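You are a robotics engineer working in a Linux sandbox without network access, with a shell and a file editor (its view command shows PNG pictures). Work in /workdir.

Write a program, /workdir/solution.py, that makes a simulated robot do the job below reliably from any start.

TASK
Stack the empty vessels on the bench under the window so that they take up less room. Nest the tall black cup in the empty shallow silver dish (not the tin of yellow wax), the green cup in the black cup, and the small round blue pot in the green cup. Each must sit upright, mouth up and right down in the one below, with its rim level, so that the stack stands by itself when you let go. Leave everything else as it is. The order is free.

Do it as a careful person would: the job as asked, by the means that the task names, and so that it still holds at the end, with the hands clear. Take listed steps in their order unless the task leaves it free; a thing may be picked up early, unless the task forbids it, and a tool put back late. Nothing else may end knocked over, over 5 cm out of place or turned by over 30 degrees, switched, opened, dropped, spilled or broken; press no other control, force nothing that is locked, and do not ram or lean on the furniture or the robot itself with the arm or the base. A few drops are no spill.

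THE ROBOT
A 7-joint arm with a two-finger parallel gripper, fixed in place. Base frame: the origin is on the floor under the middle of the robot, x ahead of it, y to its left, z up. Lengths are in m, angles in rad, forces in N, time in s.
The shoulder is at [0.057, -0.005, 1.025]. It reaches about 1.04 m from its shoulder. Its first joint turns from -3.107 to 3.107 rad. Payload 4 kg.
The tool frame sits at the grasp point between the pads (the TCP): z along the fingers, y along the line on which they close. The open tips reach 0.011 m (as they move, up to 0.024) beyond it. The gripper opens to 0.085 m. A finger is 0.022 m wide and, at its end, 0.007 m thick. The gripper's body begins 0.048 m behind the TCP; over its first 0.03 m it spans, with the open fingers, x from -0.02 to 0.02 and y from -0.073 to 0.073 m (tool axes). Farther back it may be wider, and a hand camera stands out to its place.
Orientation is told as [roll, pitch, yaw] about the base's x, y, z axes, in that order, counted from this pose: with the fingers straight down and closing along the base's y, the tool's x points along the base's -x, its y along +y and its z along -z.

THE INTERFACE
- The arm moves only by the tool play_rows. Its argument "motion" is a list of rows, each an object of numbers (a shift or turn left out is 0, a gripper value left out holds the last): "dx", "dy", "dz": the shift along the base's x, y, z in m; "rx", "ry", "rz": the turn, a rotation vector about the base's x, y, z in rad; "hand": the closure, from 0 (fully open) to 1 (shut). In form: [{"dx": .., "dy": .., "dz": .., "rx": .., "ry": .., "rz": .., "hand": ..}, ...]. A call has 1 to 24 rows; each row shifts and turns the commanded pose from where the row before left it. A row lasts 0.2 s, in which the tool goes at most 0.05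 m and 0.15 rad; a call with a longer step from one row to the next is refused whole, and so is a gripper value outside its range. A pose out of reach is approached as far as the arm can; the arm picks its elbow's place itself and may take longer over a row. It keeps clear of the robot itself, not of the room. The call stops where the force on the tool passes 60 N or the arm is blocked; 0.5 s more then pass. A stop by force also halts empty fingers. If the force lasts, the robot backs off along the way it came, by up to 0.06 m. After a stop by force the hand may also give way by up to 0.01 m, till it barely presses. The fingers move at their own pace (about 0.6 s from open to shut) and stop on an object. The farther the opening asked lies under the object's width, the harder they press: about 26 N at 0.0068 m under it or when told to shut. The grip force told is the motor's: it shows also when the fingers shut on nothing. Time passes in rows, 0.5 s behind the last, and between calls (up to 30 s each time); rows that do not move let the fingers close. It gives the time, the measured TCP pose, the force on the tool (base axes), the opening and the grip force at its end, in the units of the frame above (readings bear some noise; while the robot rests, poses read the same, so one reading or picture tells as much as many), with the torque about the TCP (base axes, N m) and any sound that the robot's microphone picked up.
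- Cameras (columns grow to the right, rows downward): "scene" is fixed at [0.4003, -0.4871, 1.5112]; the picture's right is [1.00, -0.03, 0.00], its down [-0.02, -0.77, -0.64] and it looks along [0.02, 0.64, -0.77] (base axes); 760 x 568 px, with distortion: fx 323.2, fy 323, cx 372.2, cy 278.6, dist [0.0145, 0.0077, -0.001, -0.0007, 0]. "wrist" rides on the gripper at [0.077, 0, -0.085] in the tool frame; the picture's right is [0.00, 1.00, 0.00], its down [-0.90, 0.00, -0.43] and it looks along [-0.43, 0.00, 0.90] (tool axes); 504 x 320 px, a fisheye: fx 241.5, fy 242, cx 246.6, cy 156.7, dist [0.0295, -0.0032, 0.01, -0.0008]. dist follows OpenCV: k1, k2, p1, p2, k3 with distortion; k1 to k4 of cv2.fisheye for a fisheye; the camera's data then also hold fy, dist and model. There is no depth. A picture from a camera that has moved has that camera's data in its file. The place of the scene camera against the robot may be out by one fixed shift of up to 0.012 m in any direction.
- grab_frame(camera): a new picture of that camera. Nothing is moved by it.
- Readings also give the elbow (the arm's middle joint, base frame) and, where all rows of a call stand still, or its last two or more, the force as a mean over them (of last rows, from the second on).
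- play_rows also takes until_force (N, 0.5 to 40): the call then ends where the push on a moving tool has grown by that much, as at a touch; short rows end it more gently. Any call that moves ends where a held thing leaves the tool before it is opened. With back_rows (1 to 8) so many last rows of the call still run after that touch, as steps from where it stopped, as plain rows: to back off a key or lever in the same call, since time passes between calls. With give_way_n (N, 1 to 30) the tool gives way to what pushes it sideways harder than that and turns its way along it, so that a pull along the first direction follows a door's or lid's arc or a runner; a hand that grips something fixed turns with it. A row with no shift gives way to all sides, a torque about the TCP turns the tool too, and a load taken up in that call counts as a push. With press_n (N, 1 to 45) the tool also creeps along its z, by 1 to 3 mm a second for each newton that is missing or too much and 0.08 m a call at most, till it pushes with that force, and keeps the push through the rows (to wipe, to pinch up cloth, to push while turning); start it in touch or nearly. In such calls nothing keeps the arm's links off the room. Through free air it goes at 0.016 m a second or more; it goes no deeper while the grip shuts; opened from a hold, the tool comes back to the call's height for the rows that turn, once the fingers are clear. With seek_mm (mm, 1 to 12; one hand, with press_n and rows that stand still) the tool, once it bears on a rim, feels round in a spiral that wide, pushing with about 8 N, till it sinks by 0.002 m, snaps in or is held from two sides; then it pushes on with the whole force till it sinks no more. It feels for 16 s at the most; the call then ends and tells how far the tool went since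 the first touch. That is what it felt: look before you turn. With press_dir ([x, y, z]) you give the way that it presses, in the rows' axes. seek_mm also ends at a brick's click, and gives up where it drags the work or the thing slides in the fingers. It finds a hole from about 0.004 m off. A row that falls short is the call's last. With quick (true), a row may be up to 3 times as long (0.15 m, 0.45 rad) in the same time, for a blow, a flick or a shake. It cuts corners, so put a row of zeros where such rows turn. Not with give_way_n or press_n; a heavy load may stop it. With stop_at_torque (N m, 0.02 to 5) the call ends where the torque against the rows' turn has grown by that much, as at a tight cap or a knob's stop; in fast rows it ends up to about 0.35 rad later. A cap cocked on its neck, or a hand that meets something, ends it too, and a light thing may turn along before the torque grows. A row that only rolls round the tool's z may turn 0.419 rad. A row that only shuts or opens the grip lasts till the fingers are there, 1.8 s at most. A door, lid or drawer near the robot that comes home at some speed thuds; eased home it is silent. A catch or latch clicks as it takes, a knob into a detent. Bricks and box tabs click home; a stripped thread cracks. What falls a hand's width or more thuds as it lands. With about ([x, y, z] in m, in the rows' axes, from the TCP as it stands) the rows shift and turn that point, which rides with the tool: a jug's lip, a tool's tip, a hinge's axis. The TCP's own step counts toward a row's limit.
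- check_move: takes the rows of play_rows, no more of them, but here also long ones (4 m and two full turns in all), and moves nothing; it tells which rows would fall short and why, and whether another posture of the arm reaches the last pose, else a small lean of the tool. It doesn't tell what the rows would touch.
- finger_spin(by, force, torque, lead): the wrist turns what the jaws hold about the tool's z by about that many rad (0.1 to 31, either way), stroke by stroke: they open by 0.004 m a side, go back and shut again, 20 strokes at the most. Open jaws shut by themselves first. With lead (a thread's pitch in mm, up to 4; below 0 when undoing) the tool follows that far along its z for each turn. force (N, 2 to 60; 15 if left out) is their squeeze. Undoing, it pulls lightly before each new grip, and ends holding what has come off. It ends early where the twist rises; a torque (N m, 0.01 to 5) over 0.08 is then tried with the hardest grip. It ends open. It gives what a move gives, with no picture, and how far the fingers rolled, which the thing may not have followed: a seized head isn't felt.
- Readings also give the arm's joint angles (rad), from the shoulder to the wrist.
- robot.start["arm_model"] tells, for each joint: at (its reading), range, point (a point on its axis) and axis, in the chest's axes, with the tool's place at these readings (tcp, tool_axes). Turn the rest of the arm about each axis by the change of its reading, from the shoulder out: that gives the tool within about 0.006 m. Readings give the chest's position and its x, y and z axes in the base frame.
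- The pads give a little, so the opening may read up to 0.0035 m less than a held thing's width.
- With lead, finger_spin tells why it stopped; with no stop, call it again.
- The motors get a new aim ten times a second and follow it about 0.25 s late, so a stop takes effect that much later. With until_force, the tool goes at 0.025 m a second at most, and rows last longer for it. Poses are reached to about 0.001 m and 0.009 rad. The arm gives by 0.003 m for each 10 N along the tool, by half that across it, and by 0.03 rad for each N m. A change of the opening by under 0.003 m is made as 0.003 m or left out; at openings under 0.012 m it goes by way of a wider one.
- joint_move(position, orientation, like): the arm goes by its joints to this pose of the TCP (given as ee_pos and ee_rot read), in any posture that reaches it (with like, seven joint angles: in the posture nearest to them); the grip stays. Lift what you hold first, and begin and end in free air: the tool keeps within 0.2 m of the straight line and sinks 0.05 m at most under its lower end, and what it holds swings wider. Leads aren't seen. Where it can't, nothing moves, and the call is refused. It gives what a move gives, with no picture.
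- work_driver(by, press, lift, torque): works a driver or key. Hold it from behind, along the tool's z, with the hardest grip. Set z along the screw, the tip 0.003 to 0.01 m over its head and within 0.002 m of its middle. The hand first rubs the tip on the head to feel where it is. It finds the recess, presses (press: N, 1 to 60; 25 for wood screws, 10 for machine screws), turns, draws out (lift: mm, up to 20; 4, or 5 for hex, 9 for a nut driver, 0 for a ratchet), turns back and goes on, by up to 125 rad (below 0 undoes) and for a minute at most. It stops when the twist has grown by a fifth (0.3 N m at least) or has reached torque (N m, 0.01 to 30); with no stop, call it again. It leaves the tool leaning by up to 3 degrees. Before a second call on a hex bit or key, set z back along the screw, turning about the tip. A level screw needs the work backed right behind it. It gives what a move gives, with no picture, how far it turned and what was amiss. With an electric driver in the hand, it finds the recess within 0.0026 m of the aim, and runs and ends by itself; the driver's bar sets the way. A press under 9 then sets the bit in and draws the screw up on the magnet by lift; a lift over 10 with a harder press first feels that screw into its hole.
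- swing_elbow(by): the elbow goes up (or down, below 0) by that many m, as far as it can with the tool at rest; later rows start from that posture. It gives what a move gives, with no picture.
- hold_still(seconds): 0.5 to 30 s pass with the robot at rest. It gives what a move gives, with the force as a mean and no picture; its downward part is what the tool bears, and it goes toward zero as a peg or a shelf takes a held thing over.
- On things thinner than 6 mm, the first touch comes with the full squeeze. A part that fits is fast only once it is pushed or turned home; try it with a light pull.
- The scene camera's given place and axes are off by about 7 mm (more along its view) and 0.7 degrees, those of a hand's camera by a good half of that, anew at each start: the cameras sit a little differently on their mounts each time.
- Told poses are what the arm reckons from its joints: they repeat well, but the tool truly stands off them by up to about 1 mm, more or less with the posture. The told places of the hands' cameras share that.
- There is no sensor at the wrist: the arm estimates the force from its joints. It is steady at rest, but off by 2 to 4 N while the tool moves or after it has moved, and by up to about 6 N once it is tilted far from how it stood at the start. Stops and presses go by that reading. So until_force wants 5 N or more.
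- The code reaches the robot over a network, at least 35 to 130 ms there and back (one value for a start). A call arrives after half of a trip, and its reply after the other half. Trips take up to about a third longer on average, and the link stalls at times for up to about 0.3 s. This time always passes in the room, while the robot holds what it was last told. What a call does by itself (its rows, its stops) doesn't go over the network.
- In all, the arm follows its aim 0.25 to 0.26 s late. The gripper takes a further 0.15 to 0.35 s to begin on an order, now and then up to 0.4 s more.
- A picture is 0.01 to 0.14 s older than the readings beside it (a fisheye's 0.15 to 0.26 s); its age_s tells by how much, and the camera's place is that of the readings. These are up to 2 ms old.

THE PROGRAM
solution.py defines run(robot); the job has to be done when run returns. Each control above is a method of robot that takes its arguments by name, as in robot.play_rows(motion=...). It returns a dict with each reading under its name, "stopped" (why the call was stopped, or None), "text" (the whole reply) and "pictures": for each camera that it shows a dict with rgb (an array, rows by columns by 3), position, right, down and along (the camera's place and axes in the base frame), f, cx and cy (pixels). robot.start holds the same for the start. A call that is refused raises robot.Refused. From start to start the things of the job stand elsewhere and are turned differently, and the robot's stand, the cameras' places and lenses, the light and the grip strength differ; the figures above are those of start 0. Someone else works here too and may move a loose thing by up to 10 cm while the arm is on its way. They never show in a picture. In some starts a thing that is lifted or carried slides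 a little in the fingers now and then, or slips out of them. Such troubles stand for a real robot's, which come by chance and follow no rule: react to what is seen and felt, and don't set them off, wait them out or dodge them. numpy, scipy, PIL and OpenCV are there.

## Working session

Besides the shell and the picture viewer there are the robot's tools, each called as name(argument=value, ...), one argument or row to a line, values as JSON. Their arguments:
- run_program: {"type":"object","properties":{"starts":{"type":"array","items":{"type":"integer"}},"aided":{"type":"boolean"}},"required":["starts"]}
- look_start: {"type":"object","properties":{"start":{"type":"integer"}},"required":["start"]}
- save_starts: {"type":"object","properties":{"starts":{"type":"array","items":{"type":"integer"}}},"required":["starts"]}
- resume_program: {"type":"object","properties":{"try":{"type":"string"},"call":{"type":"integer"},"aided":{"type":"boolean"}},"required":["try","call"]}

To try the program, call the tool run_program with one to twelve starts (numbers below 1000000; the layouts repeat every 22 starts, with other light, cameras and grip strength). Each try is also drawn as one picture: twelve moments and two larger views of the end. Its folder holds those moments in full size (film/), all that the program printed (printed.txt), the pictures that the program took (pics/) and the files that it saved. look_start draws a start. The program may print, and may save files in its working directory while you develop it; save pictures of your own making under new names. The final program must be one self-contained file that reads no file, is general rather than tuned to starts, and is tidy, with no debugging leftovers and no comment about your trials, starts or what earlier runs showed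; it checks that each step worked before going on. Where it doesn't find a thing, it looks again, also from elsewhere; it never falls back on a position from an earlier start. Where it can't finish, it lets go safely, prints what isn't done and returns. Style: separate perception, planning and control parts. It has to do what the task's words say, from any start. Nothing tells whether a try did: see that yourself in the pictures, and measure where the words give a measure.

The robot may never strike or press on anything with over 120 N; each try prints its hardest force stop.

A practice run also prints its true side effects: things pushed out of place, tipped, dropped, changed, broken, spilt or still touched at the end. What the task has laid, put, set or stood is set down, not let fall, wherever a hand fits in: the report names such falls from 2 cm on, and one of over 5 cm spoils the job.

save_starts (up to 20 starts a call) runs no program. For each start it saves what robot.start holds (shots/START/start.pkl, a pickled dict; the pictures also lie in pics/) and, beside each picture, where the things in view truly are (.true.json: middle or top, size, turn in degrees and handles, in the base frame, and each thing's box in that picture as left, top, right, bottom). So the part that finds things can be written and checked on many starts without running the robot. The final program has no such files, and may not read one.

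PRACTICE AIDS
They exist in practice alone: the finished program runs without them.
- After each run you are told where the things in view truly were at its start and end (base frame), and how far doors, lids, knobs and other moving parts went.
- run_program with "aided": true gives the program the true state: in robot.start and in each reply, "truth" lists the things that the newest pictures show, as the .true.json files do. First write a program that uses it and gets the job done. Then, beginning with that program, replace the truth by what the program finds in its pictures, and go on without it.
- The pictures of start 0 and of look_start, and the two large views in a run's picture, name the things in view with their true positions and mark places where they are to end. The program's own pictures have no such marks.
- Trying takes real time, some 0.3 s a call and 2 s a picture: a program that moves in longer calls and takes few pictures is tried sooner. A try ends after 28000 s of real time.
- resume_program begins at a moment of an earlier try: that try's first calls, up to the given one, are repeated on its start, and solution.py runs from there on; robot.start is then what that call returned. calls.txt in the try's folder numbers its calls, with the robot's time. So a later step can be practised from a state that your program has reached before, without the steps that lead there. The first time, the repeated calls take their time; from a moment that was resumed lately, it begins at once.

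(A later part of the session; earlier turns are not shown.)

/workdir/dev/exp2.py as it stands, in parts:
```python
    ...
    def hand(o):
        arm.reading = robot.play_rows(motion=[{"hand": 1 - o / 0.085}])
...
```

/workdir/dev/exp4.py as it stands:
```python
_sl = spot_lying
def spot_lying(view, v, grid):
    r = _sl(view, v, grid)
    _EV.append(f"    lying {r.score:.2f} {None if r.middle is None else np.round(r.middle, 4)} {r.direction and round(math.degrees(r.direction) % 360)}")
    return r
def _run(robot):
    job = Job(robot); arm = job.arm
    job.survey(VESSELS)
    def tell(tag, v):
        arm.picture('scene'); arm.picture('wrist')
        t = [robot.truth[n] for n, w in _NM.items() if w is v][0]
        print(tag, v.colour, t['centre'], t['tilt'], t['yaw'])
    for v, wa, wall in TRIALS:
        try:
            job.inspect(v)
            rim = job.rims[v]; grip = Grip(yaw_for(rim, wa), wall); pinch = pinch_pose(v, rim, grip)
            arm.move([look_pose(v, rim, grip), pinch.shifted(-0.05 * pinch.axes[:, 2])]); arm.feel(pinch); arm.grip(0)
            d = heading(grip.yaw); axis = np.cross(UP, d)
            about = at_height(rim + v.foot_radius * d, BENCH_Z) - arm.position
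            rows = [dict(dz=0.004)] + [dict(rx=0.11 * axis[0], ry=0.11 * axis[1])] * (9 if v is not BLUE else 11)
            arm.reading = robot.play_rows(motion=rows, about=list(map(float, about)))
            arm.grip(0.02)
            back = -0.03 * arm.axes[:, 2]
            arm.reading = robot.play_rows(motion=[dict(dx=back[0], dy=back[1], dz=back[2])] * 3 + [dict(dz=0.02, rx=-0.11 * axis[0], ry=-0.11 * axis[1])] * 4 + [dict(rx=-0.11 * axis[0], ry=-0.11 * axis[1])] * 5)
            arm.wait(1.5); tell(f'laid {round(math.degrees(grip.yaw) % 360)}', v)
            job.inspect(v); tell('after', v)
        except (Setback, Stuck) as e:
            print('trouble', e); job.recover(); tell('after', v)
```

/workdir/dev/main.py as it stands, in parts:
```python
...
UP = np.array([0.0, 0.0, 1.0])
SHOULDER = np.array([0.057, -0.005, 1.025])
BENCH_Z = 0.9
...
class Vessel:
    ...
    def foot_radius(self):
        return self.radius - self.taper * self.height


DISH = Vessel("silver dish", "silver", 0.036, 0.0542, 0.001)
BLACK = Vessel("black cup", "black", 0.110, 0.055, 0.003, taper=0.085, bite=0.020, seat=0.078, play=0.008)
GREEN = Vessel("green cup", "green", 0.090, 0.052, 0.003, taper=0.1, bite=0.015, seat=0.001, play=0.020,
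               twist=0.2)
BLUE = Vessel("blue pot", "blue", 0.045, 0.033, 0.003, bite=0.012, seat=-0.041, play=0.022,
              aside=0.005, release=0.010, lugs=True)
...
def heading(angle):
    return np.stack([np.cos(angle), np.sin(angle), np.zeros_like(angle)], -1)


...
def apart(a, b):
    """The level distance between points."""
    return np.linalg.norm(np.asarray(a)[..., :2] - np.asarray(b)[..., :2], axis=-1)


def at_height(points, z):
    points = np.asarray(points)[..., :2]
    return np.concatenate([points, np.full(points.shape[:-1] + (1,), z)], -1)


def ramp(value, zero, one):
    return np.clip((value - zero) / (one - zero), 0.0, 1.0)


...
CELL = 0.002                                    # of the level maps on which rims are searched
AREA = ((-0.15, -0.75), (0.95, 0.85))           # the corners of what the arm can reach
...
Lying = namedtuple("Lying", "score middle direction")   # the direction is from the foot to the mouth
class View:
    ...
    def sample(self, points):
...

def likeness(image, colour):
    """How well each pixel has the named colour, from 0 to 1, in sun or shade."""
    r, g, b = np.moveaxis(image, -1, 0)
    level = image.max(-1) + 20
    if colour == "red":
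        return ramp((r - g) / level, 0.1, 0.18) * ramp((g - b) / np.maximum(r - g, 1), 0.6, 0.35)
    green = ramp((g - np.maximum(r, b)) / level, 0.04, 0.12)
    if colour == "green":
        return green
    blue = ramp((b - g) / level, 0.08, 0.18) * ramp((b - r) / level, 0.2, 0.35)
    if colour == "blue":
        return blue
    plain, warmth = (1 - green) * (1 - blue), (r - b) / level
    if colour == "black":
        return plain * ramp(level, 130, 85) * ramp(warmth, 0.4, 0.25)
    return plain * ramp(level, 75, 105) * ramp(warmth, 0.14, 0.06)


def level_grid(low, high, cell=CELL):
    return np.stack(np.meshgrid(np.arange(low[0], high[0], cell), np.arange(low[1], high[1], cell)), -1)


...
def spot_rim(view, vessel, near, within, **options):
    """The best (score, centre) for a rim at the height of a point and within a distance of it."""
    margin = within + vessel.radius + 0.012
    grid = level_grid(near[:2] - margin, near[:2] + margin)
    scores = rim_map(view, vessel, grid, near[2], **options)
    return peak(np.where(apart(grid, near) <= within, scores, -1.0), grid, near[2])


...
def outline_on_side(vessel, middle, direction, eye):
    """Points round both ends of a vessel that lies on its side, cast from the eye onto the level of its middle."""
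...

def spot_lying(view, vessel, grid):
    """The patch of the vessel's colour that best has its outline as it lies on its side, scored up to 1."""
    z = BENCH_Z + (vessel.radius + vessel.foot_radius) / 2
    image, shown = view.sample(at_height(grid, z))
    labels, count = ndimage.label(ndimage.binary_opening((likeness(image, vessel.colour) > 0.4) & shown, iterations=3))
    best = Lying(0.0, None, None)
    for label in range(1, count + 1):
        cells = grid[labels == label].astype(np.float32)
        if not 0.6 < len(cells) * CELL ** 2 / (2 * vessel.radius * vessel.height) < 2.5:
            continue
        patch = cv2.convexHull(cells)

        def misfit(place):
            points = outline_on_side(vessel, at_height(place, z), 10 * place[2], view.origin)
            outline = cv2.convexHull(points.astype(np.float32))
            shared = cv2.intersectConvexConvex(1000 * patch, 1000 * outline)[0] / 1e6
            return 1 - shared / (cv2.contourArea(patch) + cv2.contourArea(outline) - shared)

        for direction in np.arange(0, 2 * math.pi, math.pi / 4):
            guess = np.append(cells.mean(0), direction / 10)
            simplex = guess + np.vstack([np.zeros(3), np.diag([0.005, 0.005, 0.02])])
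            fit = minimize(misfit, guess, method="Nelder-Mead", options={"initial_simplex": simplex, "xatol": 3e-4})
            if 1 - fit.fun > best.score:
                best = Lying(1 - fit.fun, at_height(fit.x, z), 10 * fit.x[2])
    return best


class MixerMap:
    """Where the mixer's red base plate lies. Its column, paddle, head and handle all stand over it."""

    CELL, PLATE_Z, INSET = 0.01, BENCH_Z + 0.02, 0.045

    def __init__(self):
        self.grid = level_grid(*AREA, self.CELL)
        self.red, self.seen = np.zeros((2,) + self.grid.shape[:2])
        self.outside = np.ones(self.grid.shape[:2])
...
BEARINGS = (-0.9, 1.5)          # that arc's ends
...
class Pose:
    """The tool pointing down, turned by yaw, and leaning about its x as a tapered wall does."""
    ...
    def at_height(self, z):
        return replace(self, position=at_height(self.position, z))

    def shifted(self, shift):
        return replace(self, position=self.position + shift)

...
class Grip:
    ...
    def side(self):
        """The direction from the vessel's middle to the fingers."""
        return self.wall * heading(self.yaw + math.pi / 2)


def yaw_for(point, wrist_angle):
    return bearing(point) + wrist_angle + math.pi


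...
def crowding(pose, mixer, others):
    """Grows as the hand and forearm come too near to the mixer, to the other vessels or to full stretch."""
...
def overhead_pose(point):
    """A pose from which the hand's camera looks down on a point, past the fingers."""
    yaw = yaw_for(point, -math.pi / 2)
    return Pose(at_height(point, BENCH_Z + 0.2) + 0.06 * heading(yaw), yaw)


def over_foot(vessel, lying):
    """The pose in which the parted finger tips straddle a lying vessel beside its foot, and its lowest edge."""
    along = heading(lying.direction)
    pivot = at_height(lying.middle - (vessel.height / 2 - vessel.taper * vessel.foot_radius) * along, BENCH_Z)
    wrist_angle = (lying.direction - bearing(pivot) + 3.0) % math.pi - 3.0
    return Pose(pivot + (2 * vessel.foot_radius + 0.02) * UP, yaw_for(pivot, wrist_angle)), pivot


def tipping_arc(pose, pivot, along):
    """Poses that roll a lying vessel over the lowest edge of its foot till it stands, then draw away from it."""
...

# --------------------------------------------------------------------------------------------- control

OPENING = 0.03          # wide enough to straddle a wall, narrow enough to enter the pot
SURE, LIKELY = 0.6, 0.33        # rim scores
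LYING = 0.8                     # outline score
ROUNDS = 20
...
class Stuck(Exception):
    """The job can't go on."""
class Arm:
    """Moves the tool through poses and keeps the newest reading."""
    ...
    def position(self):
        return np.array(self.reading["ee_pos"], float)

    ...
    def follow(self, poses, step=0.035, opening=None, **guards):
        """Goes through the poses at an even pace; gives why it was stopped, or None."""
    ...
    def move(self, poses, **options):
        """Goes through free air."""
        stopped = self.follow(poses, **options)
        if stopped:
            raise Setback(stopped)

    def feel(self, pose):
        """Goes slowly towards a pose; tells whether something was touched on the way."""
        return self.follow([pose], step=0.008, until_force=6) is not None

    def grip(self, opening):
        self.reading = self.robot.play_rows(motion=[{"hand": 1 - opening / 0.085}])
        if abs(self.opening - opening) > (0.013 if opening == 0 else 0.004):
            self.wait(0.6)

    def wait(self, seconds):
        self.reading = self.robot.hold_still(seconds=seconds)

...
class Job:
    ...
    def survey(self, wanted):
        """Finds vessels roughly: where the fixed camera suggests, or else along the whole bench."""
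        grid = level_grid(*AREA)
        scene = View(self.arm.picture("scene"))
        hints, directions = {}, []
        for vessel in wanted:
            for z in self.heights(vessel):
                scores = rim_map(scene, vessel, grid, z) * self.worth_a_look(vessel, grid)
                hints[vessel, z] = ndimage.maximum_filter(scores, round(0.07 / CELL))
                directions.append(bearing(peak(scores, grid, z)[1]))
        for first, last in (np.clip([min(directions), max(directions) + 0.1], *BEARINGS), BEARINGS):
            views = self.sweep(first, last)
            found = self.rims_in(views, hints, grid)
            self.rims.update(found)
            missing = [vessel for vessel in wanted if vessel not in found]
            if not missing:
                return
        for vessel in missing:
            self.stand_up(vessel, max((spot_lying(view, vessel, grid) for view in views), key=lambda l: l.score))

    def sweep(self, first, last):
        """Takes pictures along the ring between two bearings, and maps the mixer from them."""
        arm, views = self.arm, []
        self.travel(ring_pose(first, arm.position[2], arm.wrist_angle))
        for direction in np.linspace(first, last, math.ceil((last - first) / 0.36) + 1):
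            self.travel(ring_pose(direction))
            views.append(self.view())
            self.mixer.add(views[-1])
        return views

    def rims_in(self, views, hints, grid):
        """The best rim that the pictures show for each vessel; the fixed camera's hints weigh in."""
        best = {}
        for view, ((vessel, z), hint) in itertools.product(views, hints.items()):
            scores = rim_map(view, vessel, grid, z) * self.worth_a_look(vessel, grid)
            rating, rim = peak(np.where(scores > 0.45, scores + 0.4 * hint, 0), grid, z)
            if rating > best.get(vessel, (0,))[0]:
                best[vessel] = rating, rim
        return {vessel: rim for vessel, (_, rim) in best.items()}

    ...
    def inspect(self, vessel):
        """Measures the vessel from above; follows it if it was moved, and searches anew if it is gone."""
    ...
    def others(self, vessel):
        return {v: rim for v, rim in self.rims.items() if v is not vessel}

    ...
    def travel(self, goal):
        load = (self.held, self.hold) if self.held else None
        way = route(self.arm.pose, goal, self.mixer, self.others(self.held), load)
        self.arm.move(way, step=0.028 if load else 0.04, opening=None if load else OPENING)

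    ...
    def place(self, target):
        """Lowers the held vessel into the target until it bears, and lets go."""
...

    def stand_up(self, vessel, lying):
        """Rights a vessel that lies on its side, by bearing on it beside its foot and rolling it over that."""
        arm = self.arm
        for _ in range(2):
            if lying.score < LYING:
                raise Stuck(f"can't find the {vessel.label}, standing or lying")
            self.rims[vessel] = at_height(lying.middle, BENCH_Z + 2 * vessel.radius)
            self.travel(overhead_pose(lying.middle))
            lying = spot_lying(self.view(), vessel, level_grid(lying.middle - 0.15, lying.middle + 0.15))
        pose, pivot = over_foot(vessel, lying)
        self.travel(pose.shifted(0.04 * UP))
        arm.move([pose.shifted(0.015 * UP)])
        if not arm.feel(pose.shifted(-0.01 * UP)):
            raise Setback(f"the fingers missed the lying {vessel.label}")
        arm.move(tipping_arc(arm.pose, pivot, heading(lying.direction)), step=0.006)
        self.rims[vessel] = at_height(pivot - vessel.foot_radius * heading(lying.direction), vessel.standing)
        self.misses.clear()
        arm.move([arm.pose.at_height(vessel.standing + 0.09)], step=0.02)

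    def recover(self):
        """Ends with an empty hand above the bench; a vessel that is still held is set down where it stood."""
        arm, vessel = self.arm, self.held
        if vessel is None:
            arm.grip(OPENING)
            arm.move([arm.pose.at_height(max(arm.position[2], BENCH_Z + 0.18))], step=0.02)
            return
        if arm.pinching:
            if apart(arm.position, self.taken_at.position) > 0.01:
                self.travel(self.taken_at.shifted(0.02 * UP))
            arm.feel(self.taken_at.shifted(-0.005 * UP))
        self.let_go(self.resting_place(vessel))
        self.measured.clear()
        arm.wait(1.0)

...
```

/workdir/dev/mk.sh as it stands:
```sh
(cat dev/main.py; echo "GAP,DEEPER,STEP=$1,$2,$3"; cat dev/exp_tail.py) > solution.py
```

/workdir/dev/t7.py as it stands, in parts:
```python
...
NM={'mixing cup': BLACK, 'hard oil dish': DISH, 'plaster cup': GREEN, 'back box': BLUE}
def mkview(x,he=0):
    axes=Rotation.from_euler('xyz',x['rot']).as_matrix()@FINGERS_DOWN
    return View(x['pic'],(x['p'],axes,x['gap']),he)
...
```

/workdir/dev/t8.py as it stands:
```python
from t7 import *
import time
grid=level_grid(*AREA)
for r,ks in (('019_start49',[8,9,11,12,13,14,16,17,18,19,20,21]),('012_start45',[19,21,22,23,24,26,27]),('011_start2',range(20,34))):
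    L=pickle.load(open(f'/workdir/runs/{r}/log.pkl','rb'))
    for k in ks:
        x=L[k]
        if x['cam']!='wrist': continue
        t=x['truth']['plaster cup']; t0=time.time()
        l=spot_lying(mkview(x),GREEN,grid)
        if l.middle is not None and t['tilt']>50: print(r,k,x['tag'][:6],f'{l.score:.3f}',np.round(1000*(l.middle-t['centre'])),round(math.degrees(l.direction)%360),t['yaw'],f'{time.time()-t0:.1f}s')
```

View /tmp/a.png

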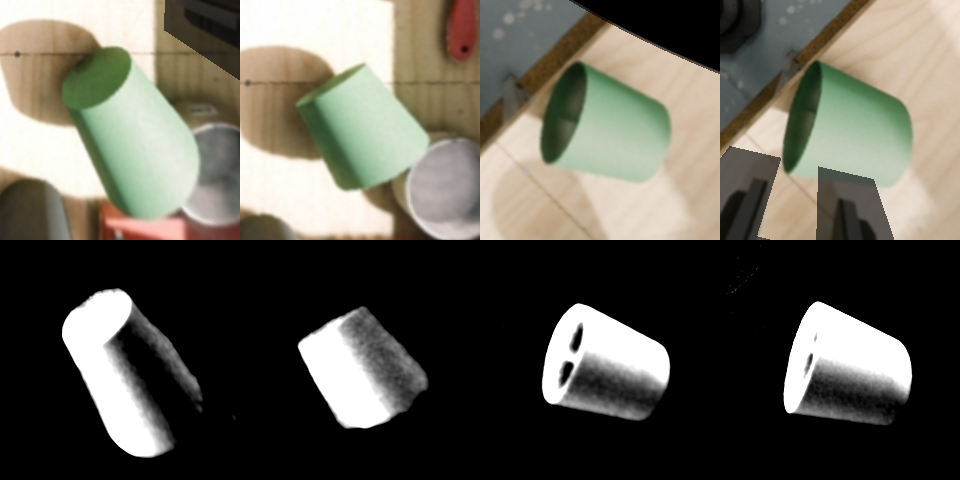

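```bash
cd /workdir && python3 - <<'E'
s=open('dev/main.py').read()
old=s[s.index("def likeness("):s.index("def level_grid")]
new='''def likeness(image, colour, pale=0.0):
    """How well each pixel has the named colour, from 0 to 1; with pale up to 1, also where sunlight bleaches it."""
    r, g, b = np.moveaxis(image, -1, 0)
    level = image.max(-1) + 20
    if colour == "red":
        return ramp((r - g) / level, 0.1, 0.18) * ramp((g - b) / np.maximum(r - g, 1), 0.6, 0.35)
    green = ramp((g - np.maximum(r, b)) / level + 0.06 * pale, 0.04, 0.12)
    if colour == "green":
        return green
    blue = ramp((b - g) / level + 0.05 * pale, 0.08, 0.18) * ramp((b - r) / level + 0.05 * pale, 0.2, 0.35)
    if colour == "blue":
        return blue
    plain, warmth = (1 - green) * (1 - blue), (r - b) / level
    if colour == "black":
        return plain * ramp(level - 30 * pale, 130, 85) * ramp(warmth + 0.1 * pale, 0.4, 0.25)
    return plain * ramp(level, 75, 105) * ramp(warmth, 0.14, 0.06)


'''
s=s.replace(old,new)
old=s[s.index("def spot_lying("):s.index("class MixerMap")]
new='''def fit_outline(view, vessel, cells):
    """Fits the outline of the lying vessel to a patch of cells; the score is the share that both have in common."""
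    patch = cv2.convexHull(cells.astype(np.float32))

    def misfit(place):
        points = outline_on_side(vessel, at_height(place, vessel.lying), 10 * place[2], view.origin)
        outline = cv2.convexHull(points.astype(np.float32))
        shared = cv2.intersectConvexConvex(1000 * patch, 1000 * outline)[0] / 1e6
        return 1 - shared / (cv2.contourArea(patch) + cv2.contourArea(outline) - shared)

    simplex = np.vstack([np.zeros(3), np.diag([0.005, 0.005, 0.02])])
    guesses = [np.append(cells.mean(0), direction / 10) for direction in np.arange(8) * math.pi / 4]
    fit = min((minimize(misfit, guess, method="Nelder-Mead", options={"initial_simplex": guess + simplex})
               for guess in guesses), key=lambda result: result.fun)
    return Lying(1 - fit.fun, at_height(fit.x, vessel.lying), 10 * fit.x[2])


def spot_lying(views, vessel, grid):
    """The patch of the vessel's colour that best has its outline as it lies on its side."""
    fits = [Lying(0.0, None, None)]
    for view, pale in itertools.product(views, (0.0, 0.5, 1.0)):
        image, shown = view.sample(at_height(grid, vessel.lying))
        coloured = (likeness(image, vessel.colour, pale) > 0.4) & shown
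        labels, _ = ndimage.label(ndimage.binary_opening(coloured, iterations=3))
        sizes = np.bincount(labels.ravel()) * CELL ** 2 / (2 * vessel.radius * vessel.height)
        fits += [fit_outline(view, vessel, grid[labels == i]) for i in np.flatnonzero((sizes > 0.7) & (sizes < 2.5))]
    return max(fits, key=lambda fit: fit.score)


'''
s=s.replace(old,new)
s=s.replace('''        return self.radius - self.taper * self.height

''','''        return self.radius - self.taper * self.height

    @property
    def lying(self):
        """The height of its middle while the vessel lies on its side."""
        return BENCH_Z + (self.radius + self.foot_radius) / 2

''',1)
old=s[s.index("        for first, last in (np.clip("):s.index("    def sweep(self")]
new='''        for first, last in (np.clip([min(directions), max(directions) + 0.1], *BEARINGS), BEARINGS):
            views = self.sweep(first, last)
            self.rims.update(found := self.rims_in(views, hints, grid, CLEAR))
            missing = [vessel for vessel in wanted if vessel not in found]
            if not missing:
                return
        faint = self.rims_in(views, hints, grid, 0.45)
        for vessel in missing:
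            if vessel is not DISH and self.stand_up(vessel, spot_lying(views, vessel, grid)):
                continue
            if vessel not in faint:
                raise Stuck(f"can't find the {vessel.label}")
            self.rims[vessel] = faint[vessel]

'''
s=s.replace(old,new)
s=s.replace("def rims_in(self, views, hints, grid):","def rims_in(self, views, hints, grid, least):").replace("np.where(scores > 0.45, scores","np.where(scores > least, scores")
s=s.replace("SURE, LIKELY = 0.6, 0.33        # rim scores\nLYING = 0.8                     # outline score","CLEAR, SURE, LIKELY = 0.75, 0.6, 0.33   # rim scores\nLYING = 0.9                             # outline score")
old=s[s.index("    def stand_up(self"):s.index("    def recover(self")]
new='''    def stand_up(self, vessel, lying):
        """Rights a vessel that seems to lie on its side, by bearing on it and rolling it over its foot.

        Tells whether a close look showed it to lie there.
        """
        arm = self.arm
        for _ in range(2):
            if lying.score < LYING:
                return False
            self.travel(overhead_pose(lying.middle))
            view = self.view()
            if spot_rim(view, vessel, at_height(lying.middle, vessel.standing), 0.04)[0] >= CLEAR:
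                return False
            lying = spot_lying([view], vessel, level_grid(lying.middle - 0.15, lying.middle + 0.15))
        if lying.score < LYING:
            return False
        along = heading(lying.direction)
        pose, pivot = over_foot(vessel, lying)
        self.rims[vessel] = at_height(pivot - vessel.foot_radius * along, vessel.standing)
        self.misses.clear()
        arm.move([pose.at_height(arm.position[2]), pose.shifted(0.015 * UP)])
        if arm.feel(pose.shifted(-0.01 * UP)):
            arm.move(tipping_arc(arm.pose, pivot, along), step=0.006)
        arm.move([arm.pose.at_height(BENCH_Z + 0.2)], step=0.02)
        return True

'''
s=s.replace(old,new)
open('dev/main.py','w').write(s)
t=open('dev/t8.py').read().replace("spot_lying(mkview(x),","spot_lying([mkview(x)],"); open('dev/t8.py','w').write(t)
E
cd dev; python3 t8.py; cat > t10.py <<'E'
from t7 import *
grid=level_grid(*AREA)
def one(f):
    L=pickle.load(open(f,'rb')); S=[]
    for x in L[1:]:
        if 'sweep' not in x['tag']: break
        S.append(x)
    T=S[-1]['truth']; out=[]
    for n,v in NM.items():
        if v is DISH or n not in T: continue
        c=np.array(T[n]['centre']); best=(0,None)
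        for x in S:
            w=mkview(x); s0=w.sample
            def samp(p,s0=s0,w=w):
                im,sh=s0(p); w.held=(v,at_height(c,v.standing)); im,sh2=s0(p); w.held=None
                return im,sh&ndimage.binary_erosion(sh2|~sh,iterations=4)
            w.sample=samp
            l=spot_lying([w],v,grid)
            if l.score>best[0]: best=(round(l.score,2),np.round(l.middle[:2],2))
        out.append((v.colour,best))
    return out
from multiprocessing import Pool
R=sum(Pool(2).map(one,sorted(glob.glob('/workdir/runs/01[26]_*/log.pkl'))),[])
for c in ('black','green','blue'): print(c,sorted([r[1] for r in R if r[0]==c],key=lambda b:-b[0])[:5])
E
python3 t10.py
```

```text
019_start49 8 tell _ 0.915 [-3.  1.  1.] 57 -22.0 0.5s
019_start49 9 glance 0.905 [ -0. -11.   1.] 58 -22.0 0.4s
019_start49 11 sweep  0.561 [ 284. -412.    1.] 255 -22.0 0.4s
019_start49 16 sweep  0.926 [-4. -2.  1.] 59 -22.0 0.4s
019_start49 17 sweep  0.933 [-5.  0.  1.] 59 -22.0 0.4s
019_start49 18 sweep  0.504 [ 275. -420.    1.] 260 -22.0 0.5s
019_start49 19 sweep  0.487 [ 279. -401.    1.] 76 -22.0 0.4s
019_start49 20 sweep  0.722 [-6. -6.  1.] 337 -22.0 0.4s
019_start49 21 sweep  0.930 [-4. -0.  1.] 58 -22.0 0.4s
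012_start45 19 glance 0.981 [-0.  3.  1.] 190 -84.0 0.4s
012_start45 21 sweep  0.950 [1. 3. 1.] 190 -84.0 0.5s
012_start45 22 sweep  0.964 [1. 5. 1.] 190 -84.0 0.5s
012_start45 23 glance 0.974 [-3.  1.  1.] 190 -84.0 0.5s
012_start45 24 glance 0.901 [2. 1. 1.] 190 -84.0 0.5s
012_start45 26 sweep  0.944 [1. 1. 1.] 190 -84.0 0.6s
012_start45 27 sweep  0.961 [1. 3. 1.] 189 -84.0 0.5s
011_start2 20 glance 0.970 [-2.  1.  1.] 201 99.0 0.6s
011_start2 22 sweep  0.969 [2. 3. 1.] 199 99.0 0.5s
011_start2 23 sweep  0.975 [2. 5. 1.] 200 99.0 0.5s
011_start2 25 sweep  0.709 [-536.  117.    1.] 282 99.0 0.3s
011_start2 26 sweep  0.736 [-521.   45.    1.] 284 99.0 0.5s
011_start2 27 sweep  0.742 [4. 3. 1.] 198 99.0 0.4s
011_start2 28 sweep  0.971 [3. 3. 1.] 199 99.0 0.4s
011_start2 29 sweep  0.522 [-504.   -1.    1.] 5 99.0 0.3s
011_start2 30 sweep  0.505 [-514.  -13.    1.] 8 99.0 0.5s
011_start2 31 sweep  0.561 [-517.  -11.    1.] 182 99.0 0.5s
011_start2 32 glance 0.975 [3. 4. 1.] 199 99.0 0.4s
black [(np.float64(0.9), array([0.12, 0.3 ])), (np.float64(0.86), array([0.12, 0.28])), (np.float64(0.84), array([0.1 , 0.24])), (np.float64(0.8), array([0.82, 0.65])), (np.float64(0.79), array([0.1 , 0.27]))]
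green [(np.float64(0.94), array([ 0.82, -0.38])), (np.float64(0.93), array([ 0.82, -0.38])), (np.float64(0.87), array([ 0.81, -0.48])), (np.float64(0.86), array([0.85, 0.68])), (np.float64(0.85), array([ 0.76, -0.44]))]
blue [(np.float64(0.86), array([0.22, 0.24])), (np.float64(0.81), array([ 0.18, -0.15])), (np.float64(0.73), array([0.09, 0.13])), (np.float64(0.69), array([ 0.22, -0.13])), (np.float64(0.68), array([0.79, 0.67]))]
```

```bash
cd /workdir && python3 - <<'E'
s=open('dev/main.py').read()
s=s.replace("if vessel is not DISH and self.stand_up(vessel, spot_lying(views, vessel, grid)):","if vessel in self.rims and self.stand_up(vessel, views):")
old=s[s.index("    def stand_up(self"):s.index("        self.rims[vessel] = at_height(pivot")]
new='''    def stand_up(self, vessel, views):
        """Rights the vessel if it lies on its side near where it was, by bearing on it and rolling it over its foot.

        Tells whether it was found so, with room for the hand.
        """
        arm = self.arm
        lying = spot_lying(views, vessel, self.rims[vessel], 0.3)
        if lying.score < LYING or not 0.25 < apart(lying.middle, SHOULDER) < 0.72:
            return False
        self.travel(overhead_pose(lying.middle))
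        view = self.view()
        upright, _ = spot_rim(view, vessel, at_height(lying.middle, vessel.standing), 0.04)
        lying = spot_lying([view], vessel, lying.middle, 0.15)
        if upright >= CLEAR or lying.score < LYING:
            return False
        along = heading(lying.direction)
        pose, pivot = over_foot(vessel, lying)
        if max(crowding(p, self.mixer, self.others(vessel)) for p in tipping_arc(pose, pivot, along)) > 40:
            return False
'''
s=s.replace(old,new)
s=s.replace('''def spot_lying(views, vessel, grid):
    """The patch of the vessel's colour that best has its outline as it lies on its side."""
    fits = [Lying(0.0, None, None)]
''','''def spot_lying(views, vessel, near, within):
    """The patch of the vessel's colour near a point that best has its outline as it lies on its side."""
    grid, fits = level_grid(near - within, near + within), [Lying(0.0, None, None)]
''').replace("LYING = 0.9 ","LYING = 0.88")
open('dev/main.py','w').write(s)
t=open('dev/exp4.py').read().replace("def spot_lying(view, v, grid):\n    r = _sl(view, v, grid)","def spot_lying(*a):\n    r = _sl(*a)"); open('dev/exp4.py','w').write(t)
E
(cat dev/main.py dev/wrap.py dev/exp4.py; echo "TRIALS=[(GREEN,-1.57,1),(GREEN,-0.3,1)]") > solution.py
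```

```text
(no output)
```

run_program(
  starts=[49],
  aided=true,
)

```text
start 49: the program ran to its end; ended at 136 s after 86 calls; force stops 0; side effects: none; picture: runs/020_start49/film.png
truly, at the start (base frame, m): mixing cup middle [0.406, 0.197, 0.955], turned -31.0 degrees; hard oil dish middle [0.611, 0.111, 0.918], turned -6.0 degrees; plaster cup middle [0.475, -0.105, 0.945], turned 24.0 degrees; back box middle [0.438, -0.387, 0.923], turned -19.0 degrees; mixer paddle middle [0.63, 0.3, 1.172], turned to 0.0 degrees (shut 0.0, open 360.0); filler mixer head middle [0.659, 0.3, 1.394], slid to 0.0 (shut 0.0, open 0.17); filler mixer speed dial middle [0.72, 0.222, 0.98], turned to 0.0 degrees (shut 0.0, open 150.0)
truly, at the end (base frame, m): mixing cup middle [0.406, 0.197, 0.955], turned -31.0 degrees; hard oil dish middle [0.611, 0.111, 0.918], turned -6.0 degrees; plaster cup middle [0.447, 0.064, 0.945], turned 3.0 degrees; back box middle [0.438, -0.387, 0.923], turned -19.0 degrees; mixer paddle middle [0.63, 0.3, 1.172], turned to 0.0 degrees (shut 0.0, open 360.0); oil brush middle [0.64, -0.14, 0.908], turned -86.0 degrees; filler mixer speed dial middle [0.72, 0.222, 0.98], turned to 0.0 degrees (shut 0.0, open 150.0); open wax tin middle [0.8, -0.106, 0.914], turned -90.0 degrees; filler mixer head middle [0.659, 0.3, 1.394], slid to 0.0 (shut 0.0, open 0.17)
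truly, parts that move: mixer paddle turns from 0 (shut) to 360 (open) degrees: 0 at the start, 0 to 0 on the way, 0 at the end; filler mixer head slides from 0 (shut) to 170 (open) mm: 0 at the start, 0 to 0 on the way, 0 at the end; filler mixer speed dial turns from 0 (shut) to 150 (open) degrees: 0 at the start, 0 to 0 on the way, 0 at the end; glass cleaner spray trigger turns from 0 (shut) to 20 (open) degrees: -0 at the start, -0 to -0 on the way, -0 at the end
laid 77 green [0.446, 0.077, 0.945] 0 22.0
after green [0.446, 0.077, 0.945] 0 22.0
laid 175 green [0.447, 0.064, 0.945] 0 3.0
after green [0.447, 0.064, 0.945] 0 3.0
t 135.8 pics 38
```

```bash
cd /workdir && python3 - <<'E'
t=open('dev/exp4.py').read()
t=t.replace("* (9 if v is not BLUE else 11)","* 12").replace("[dict(dx=back[0], dy=back[1], dz=back[2])] * 3 + [dict(dz=0.02, rx=-0.11 * axis[0], ry=-0.11 * axis[1])] * 4 + [dict(rx=-0.11 * axis[0], ry=-0.11 * axis[1])] * 5","[dict(dx=back[0], dy=back[1], dz=back[2])] * 2 + [{}] * 3 + [dict(dz=0.03)] * 4 + [dict(rx=-0.11 * axis[0], ry=-0.11 * axis[1])] * 12").replace("arm.grip(0.02)","arm.grip(0.03); arm.wait(0.5)")
t=t.replace("            job.inspect(v); tell","            job.rims[v] = job.rims[v] + 0.05 * d\n            job.inspect(v); tell")
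open('dev/exp4.py','w').write(t)
E
(cat dev/main.py dev/wrap.py dev/exp4.py; echo "TRIALS=[(GREEN,1.4,1),(GREEN,2.0,1)]") > solution.py
```

```text
(no output)
```

run_program(
  starts=[49],
  aided=true,
)

```text
start 49: the program ran to its end; ended at 449 s after 317 calls; force stops 0; side effects: trowel tub tipped; picture: runs/021_start49/film.png
truly, at the start (base frame, m): mixing cup middle [0.406, 0.197, 0.955], turned -31.0 degrees; hard oil dish middle [0.611, 0.111, 0.918], turned -6.0 degrees; plaster cup middle [0.475, -0.105, 0.945], turned 24.0 degrees; back box middle [0.438, -0.387, 0.923], turned -19.0 degrees; mixer paddle middle [0.63, 0.3, 1.172], turned to 0.0 degrees (shut 0.0, open 360.0); filler mixer head middle [0.659, 0.3, 1.394], slid to 0.0 (shut 0.0, open 0.17); filler mixer speed dial middle [0.72, 0.222, 0.98], turned to 0.0 degrees (shut 0.0, open 150.0)
truly, at the end (base frame, m): mixing cup middle [0.406, 0.197, 0.955], turned -31.0 degrees; hard oil dish middle [0.611, 0.111, 0.918], turned -6.0 degrees; plaster cup middle [0.44, -0.186, 0.946], turned -9.0 degrees; back box middle [0.438, -0.387, 0.923], turned -19.0 degrees; oil brush middle [0.64, -0.14, 0.908], turned -86.0 degrees; filler mixer speed dial middle [0.72, 0.222, 0.98], turned to 0.0 degrees (shut 0.0, open 150.0); mixer paddle middle [0.63, 0.3, 1.172], turned to 0.0 degrees (shut 0.0, open 360.0); open wax tin middle [0.8, -0.106, 0.914], turned -90.0 degrees; wax sponge middle [0.64, -0.36, 0.916]
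truly, parts that move: mixer paddle turns from 0 (shut) to 360 (open) degrees: 0 at the start, 0 to 0 on the way, 0 at the end; filler mixer head slides from 0 (shut) to 170 (open) mm: 0 at the start, 0 to 0 on the way, 0 at the end; filler mixer speed dial turns from 0 (shut) to 150 (open) degrees: 0 at the start, 0 to 0 on the way, 0 at the end; glass cleaner spray trigger turns from 0 (shut) to 20 (open) degrees: -0 at the start, -0 to -0 on the way, -0 at the end
laid 247 green [0.441, -0.183, 0.947] 84 -10.0
trouble can't make out the green cup
after green [0.441, -0.185, 0.947] 84 -10.0
trouble can't make out the green cup
after green [0.44, -0.186, 0.946] 84 -9.0
t 448.7 pics 133
```

```bash
cd /workdir && grep -v "^  pic" runs/021_start49/events.txt | sed 's/q=\[.*\]//;s/  */ /g' | cut -c1-150 | sed -n '/^stand_up/,$p' | head -24
```

```text
stand_up ['green'] truth silver[0.611 0.111 0.936]/0 black[0.406 0.197 1.01 ]/0 green[ 0.441 -0.183 0.992]/84 blue[ 0.438 -0.387 0.946]/0
 lying 0.97 [ 0.4406 -0.1795 0.9475] 251
 play_rows t=126.3 p=[0.4656, -0.124, 1.1003] r=[0.001, 0.004, 1.148] gap=0.0301 gf=0.0 F=[0.2, 1.1, 1.2] 
 spot_rim green [ 0.4426 -0.1815 0.99 ] 0.50 (0.04,){} err=[ 1.6 1.5 -2. ] tilt=84
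 lying 0.98 [ 0.4404 -0.1799 0.9475] 251
 play_rows t=128.5 p=[0.4536, -0.1421, 1.0201] r=[0.002, -0.007, 1.234] gap=0.0301 gf=0.1 F=[0.1, 0.2, 0.7] 
 play_rows t=130.2 p=[0.4541, -0.1419, 1.006] r=[0.0, 0.007, 1.234] gap=0.0301 gf=0.2 F=[-0.6, 0.2, 1.3] stopped in row 4: the force on the tool chang
 play_rows t=135.0 p=[0.4927, -0.0312, 0.9811] r=[0.002, -0.007, 1.234] gap=0.0301 gf=0.0 F=[-0.9, 0.0, 0.7] 
 play_rows t=136.8 p=[0.4921, -0.0304, 1.1009] r=[0.0, 0.003, 1.237] gap=0.0301 gf=0.1 F=[0.8, 0.2, 0.9] 
 -> blue[ 0.436 -0.382 0.945] green[ 0.468 -0.101 0.99 ] silver[0.602 0.11 0.936] black[0.402 0.194 1.01 ]
 play_rows t=139.5 p=[0.4742, -0.151, 1.0993] r=[0.101, 0.002, 0.11] gap=0.0301 gf=0.2 F=[0.7, 1.6, 1.4] 
 spot_rim green [ 0.4341 -0.1789 0.99 ] 0.52 (0.13,){} err=[-6.9 5.1 -1. ] tilt=84
 play_rows t=140.8 p=[0.4292, -0.2285, 1.1001] r=[0.101, 0.0, -0.089] gap=0.0301 gf=0.0 F=[0.7, 2.4, 1.9] 
 spot_rim green [ 0.4381 -0.1889 0.99 ] 0.56 (0.13,){} err=[-2.9 -4.9 -1. ] tilt=84
survey [] truth silver[0.611 0.111 0.936]/0 black[0.406 0.197 1.01 ]/0 green[ 0.441 -0.184 0.991]/84 blue[ 0.438 -0.387 0.946]/0
 play_rows t=142.7 p=[0.3101, -0.183, 1.0991] r=[-0.005, -0.007, -0.358] gap=0.0301 gf=0.1 F=[1.0, 0.8, 2.5] 
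 play_rows t=146.2 p=[0.3119, -0.1834, 1.2206] r=[0.004, 0.002, 0.958] gap=0.0301 gf=0.0 F=[0.4, -0.2, 0.9] 
 play_rows t=147.1 p=[0.3267, -0.1561, 1.2194] r=[-0.002, 0.007, 1.061] gap=0.0301 gf=0.1 F=[-0.2, -0.1, 1.2] 
 play_rows t=149.2 p=[0.2499, -0.2488, 1.2199] r=[0.003, -0.003, 0.651] gap=0.0301 gf=0.2 F=[1.3, 2.0, 1.3] 
 play_rows t=150.0 p=[0.2497, -0.2476, 1.2198] r=[-0.005, 0.0, 0.669] gap=0.0301 gf=0.0 F=[1.0, 0.7, 1.4] 
 play_rows t=151.4 p=[0.3203, -0.1685, 1.2198] r=[0.002, 0.003, 1.016] gap=0.0301 gf=0.1 F=[-1.1, -0.2, 0.4] 
 play_rows t=152.8 p=[0.3596, -0.0705, 1.22] r=[0.004, 0.003, 1.356] gap=0.0301 gf=0.2 F=[-1.0, -0.7, 1.9] 
 play_rows t=154.4 p=[0.3642, 0.0341, 1.22] r=[-0.005, -0.007, 1.696] gap=0.0301 gf=0.0 F=[0.2, -0.6, 1.1] 
 play_rows t=155.8 p=[0.3336, 0.1356, 1.22] r=[0.002, 0.007, 2.047] gap=0.0301 gf=0.1 F=[-0.2, 0.0, 0.5] 
```

```bash
cd /workdir && grep " 12[68]\.. s\| 130\.. s" runs/021_start49/calls.txt; cat > dev/exp5.py <<'E'

def run(robot):
    arm = Arm(robot)
    def tell(tag):
        rep = robot.grab_frame(camera='wrist'); t = rep['truth']; t = t['things'] if isinstance(t, dict) else t
        x = [x for x in t if x['name'] == 'plaster cup'][0]; r = arm.reading
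        print(tag, r['clock'], r['ee_pos'], r['wrist_force'], r['finger_gap'], (r['stopped'] or '')[:40], x['centre'], x['tilt'])
    lying = Lying(1, np.array([0.4404, -0.1799, 0.9475]), math.radians(251)); along = heading(lying.direction)
    pose, pivot = over_foot(GREEN, lying)
    arm.move([pose.shifted(0.015 * UP)]); arm.feel(pose.shifted(-0.01 * UP)); tell('touch')
    arc = tipping_arc(arm.pose, pivot, along)
    for k in (0, 2, 4, 6, 8):
        arm.follow(arc[k:k + 2], step=0.006); tell(k)
    arm.move([arm.pose.at_height(1.1)]); tell('end')
E
python3 - <<'E'
s=open('dev/main.py').read()
old=s[s.index("    return Pose(pivot + (2 * vessel.foot_radius"):s.index("# --------------------------------------------------------------------------------------------- control")]
new='''    return Pose(pivot + 0.006 * along + (2 * vessel.foot_radius + 0.02) * UP, yaw_for(pivot, wrist_angle)), pivot


def tipping_arc(pose, pivot, along):
    """Poses that bear on a lying vessel, roll it over the lowest edge of its foot till it stands, and draw away."""
    corner = 0.011 * along - 0.023 * UP     # where the finger tips touch the vessel, from the TCP
    lever, axis = pose.position + corner - pivot, np.cross(along, UP)
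    arc = [pivot + 0.965 * Rotation.from_rotvec(angle * axis).apply(lever) - corner for angle in np.arange(10) / 10]
    return [replace(pose, position=p) for p in (*arc, arc[-1] - 0.05 * along)]


'''
open('dev/main.py','w').write(s.replace(old,new))
E
sed -i 's/for k in (0, 2, 4, 6, 8)/for k in (0, 2, 4, 6, 8, 10)/' dev/exp5.py; cat dev/main.py dev/exp5.py > solution.py
```

```text
73 126.3 s play_rows
74 126.4 s grab_frame
75 128.5 s play_rows
76 130.2 s play_rows
```

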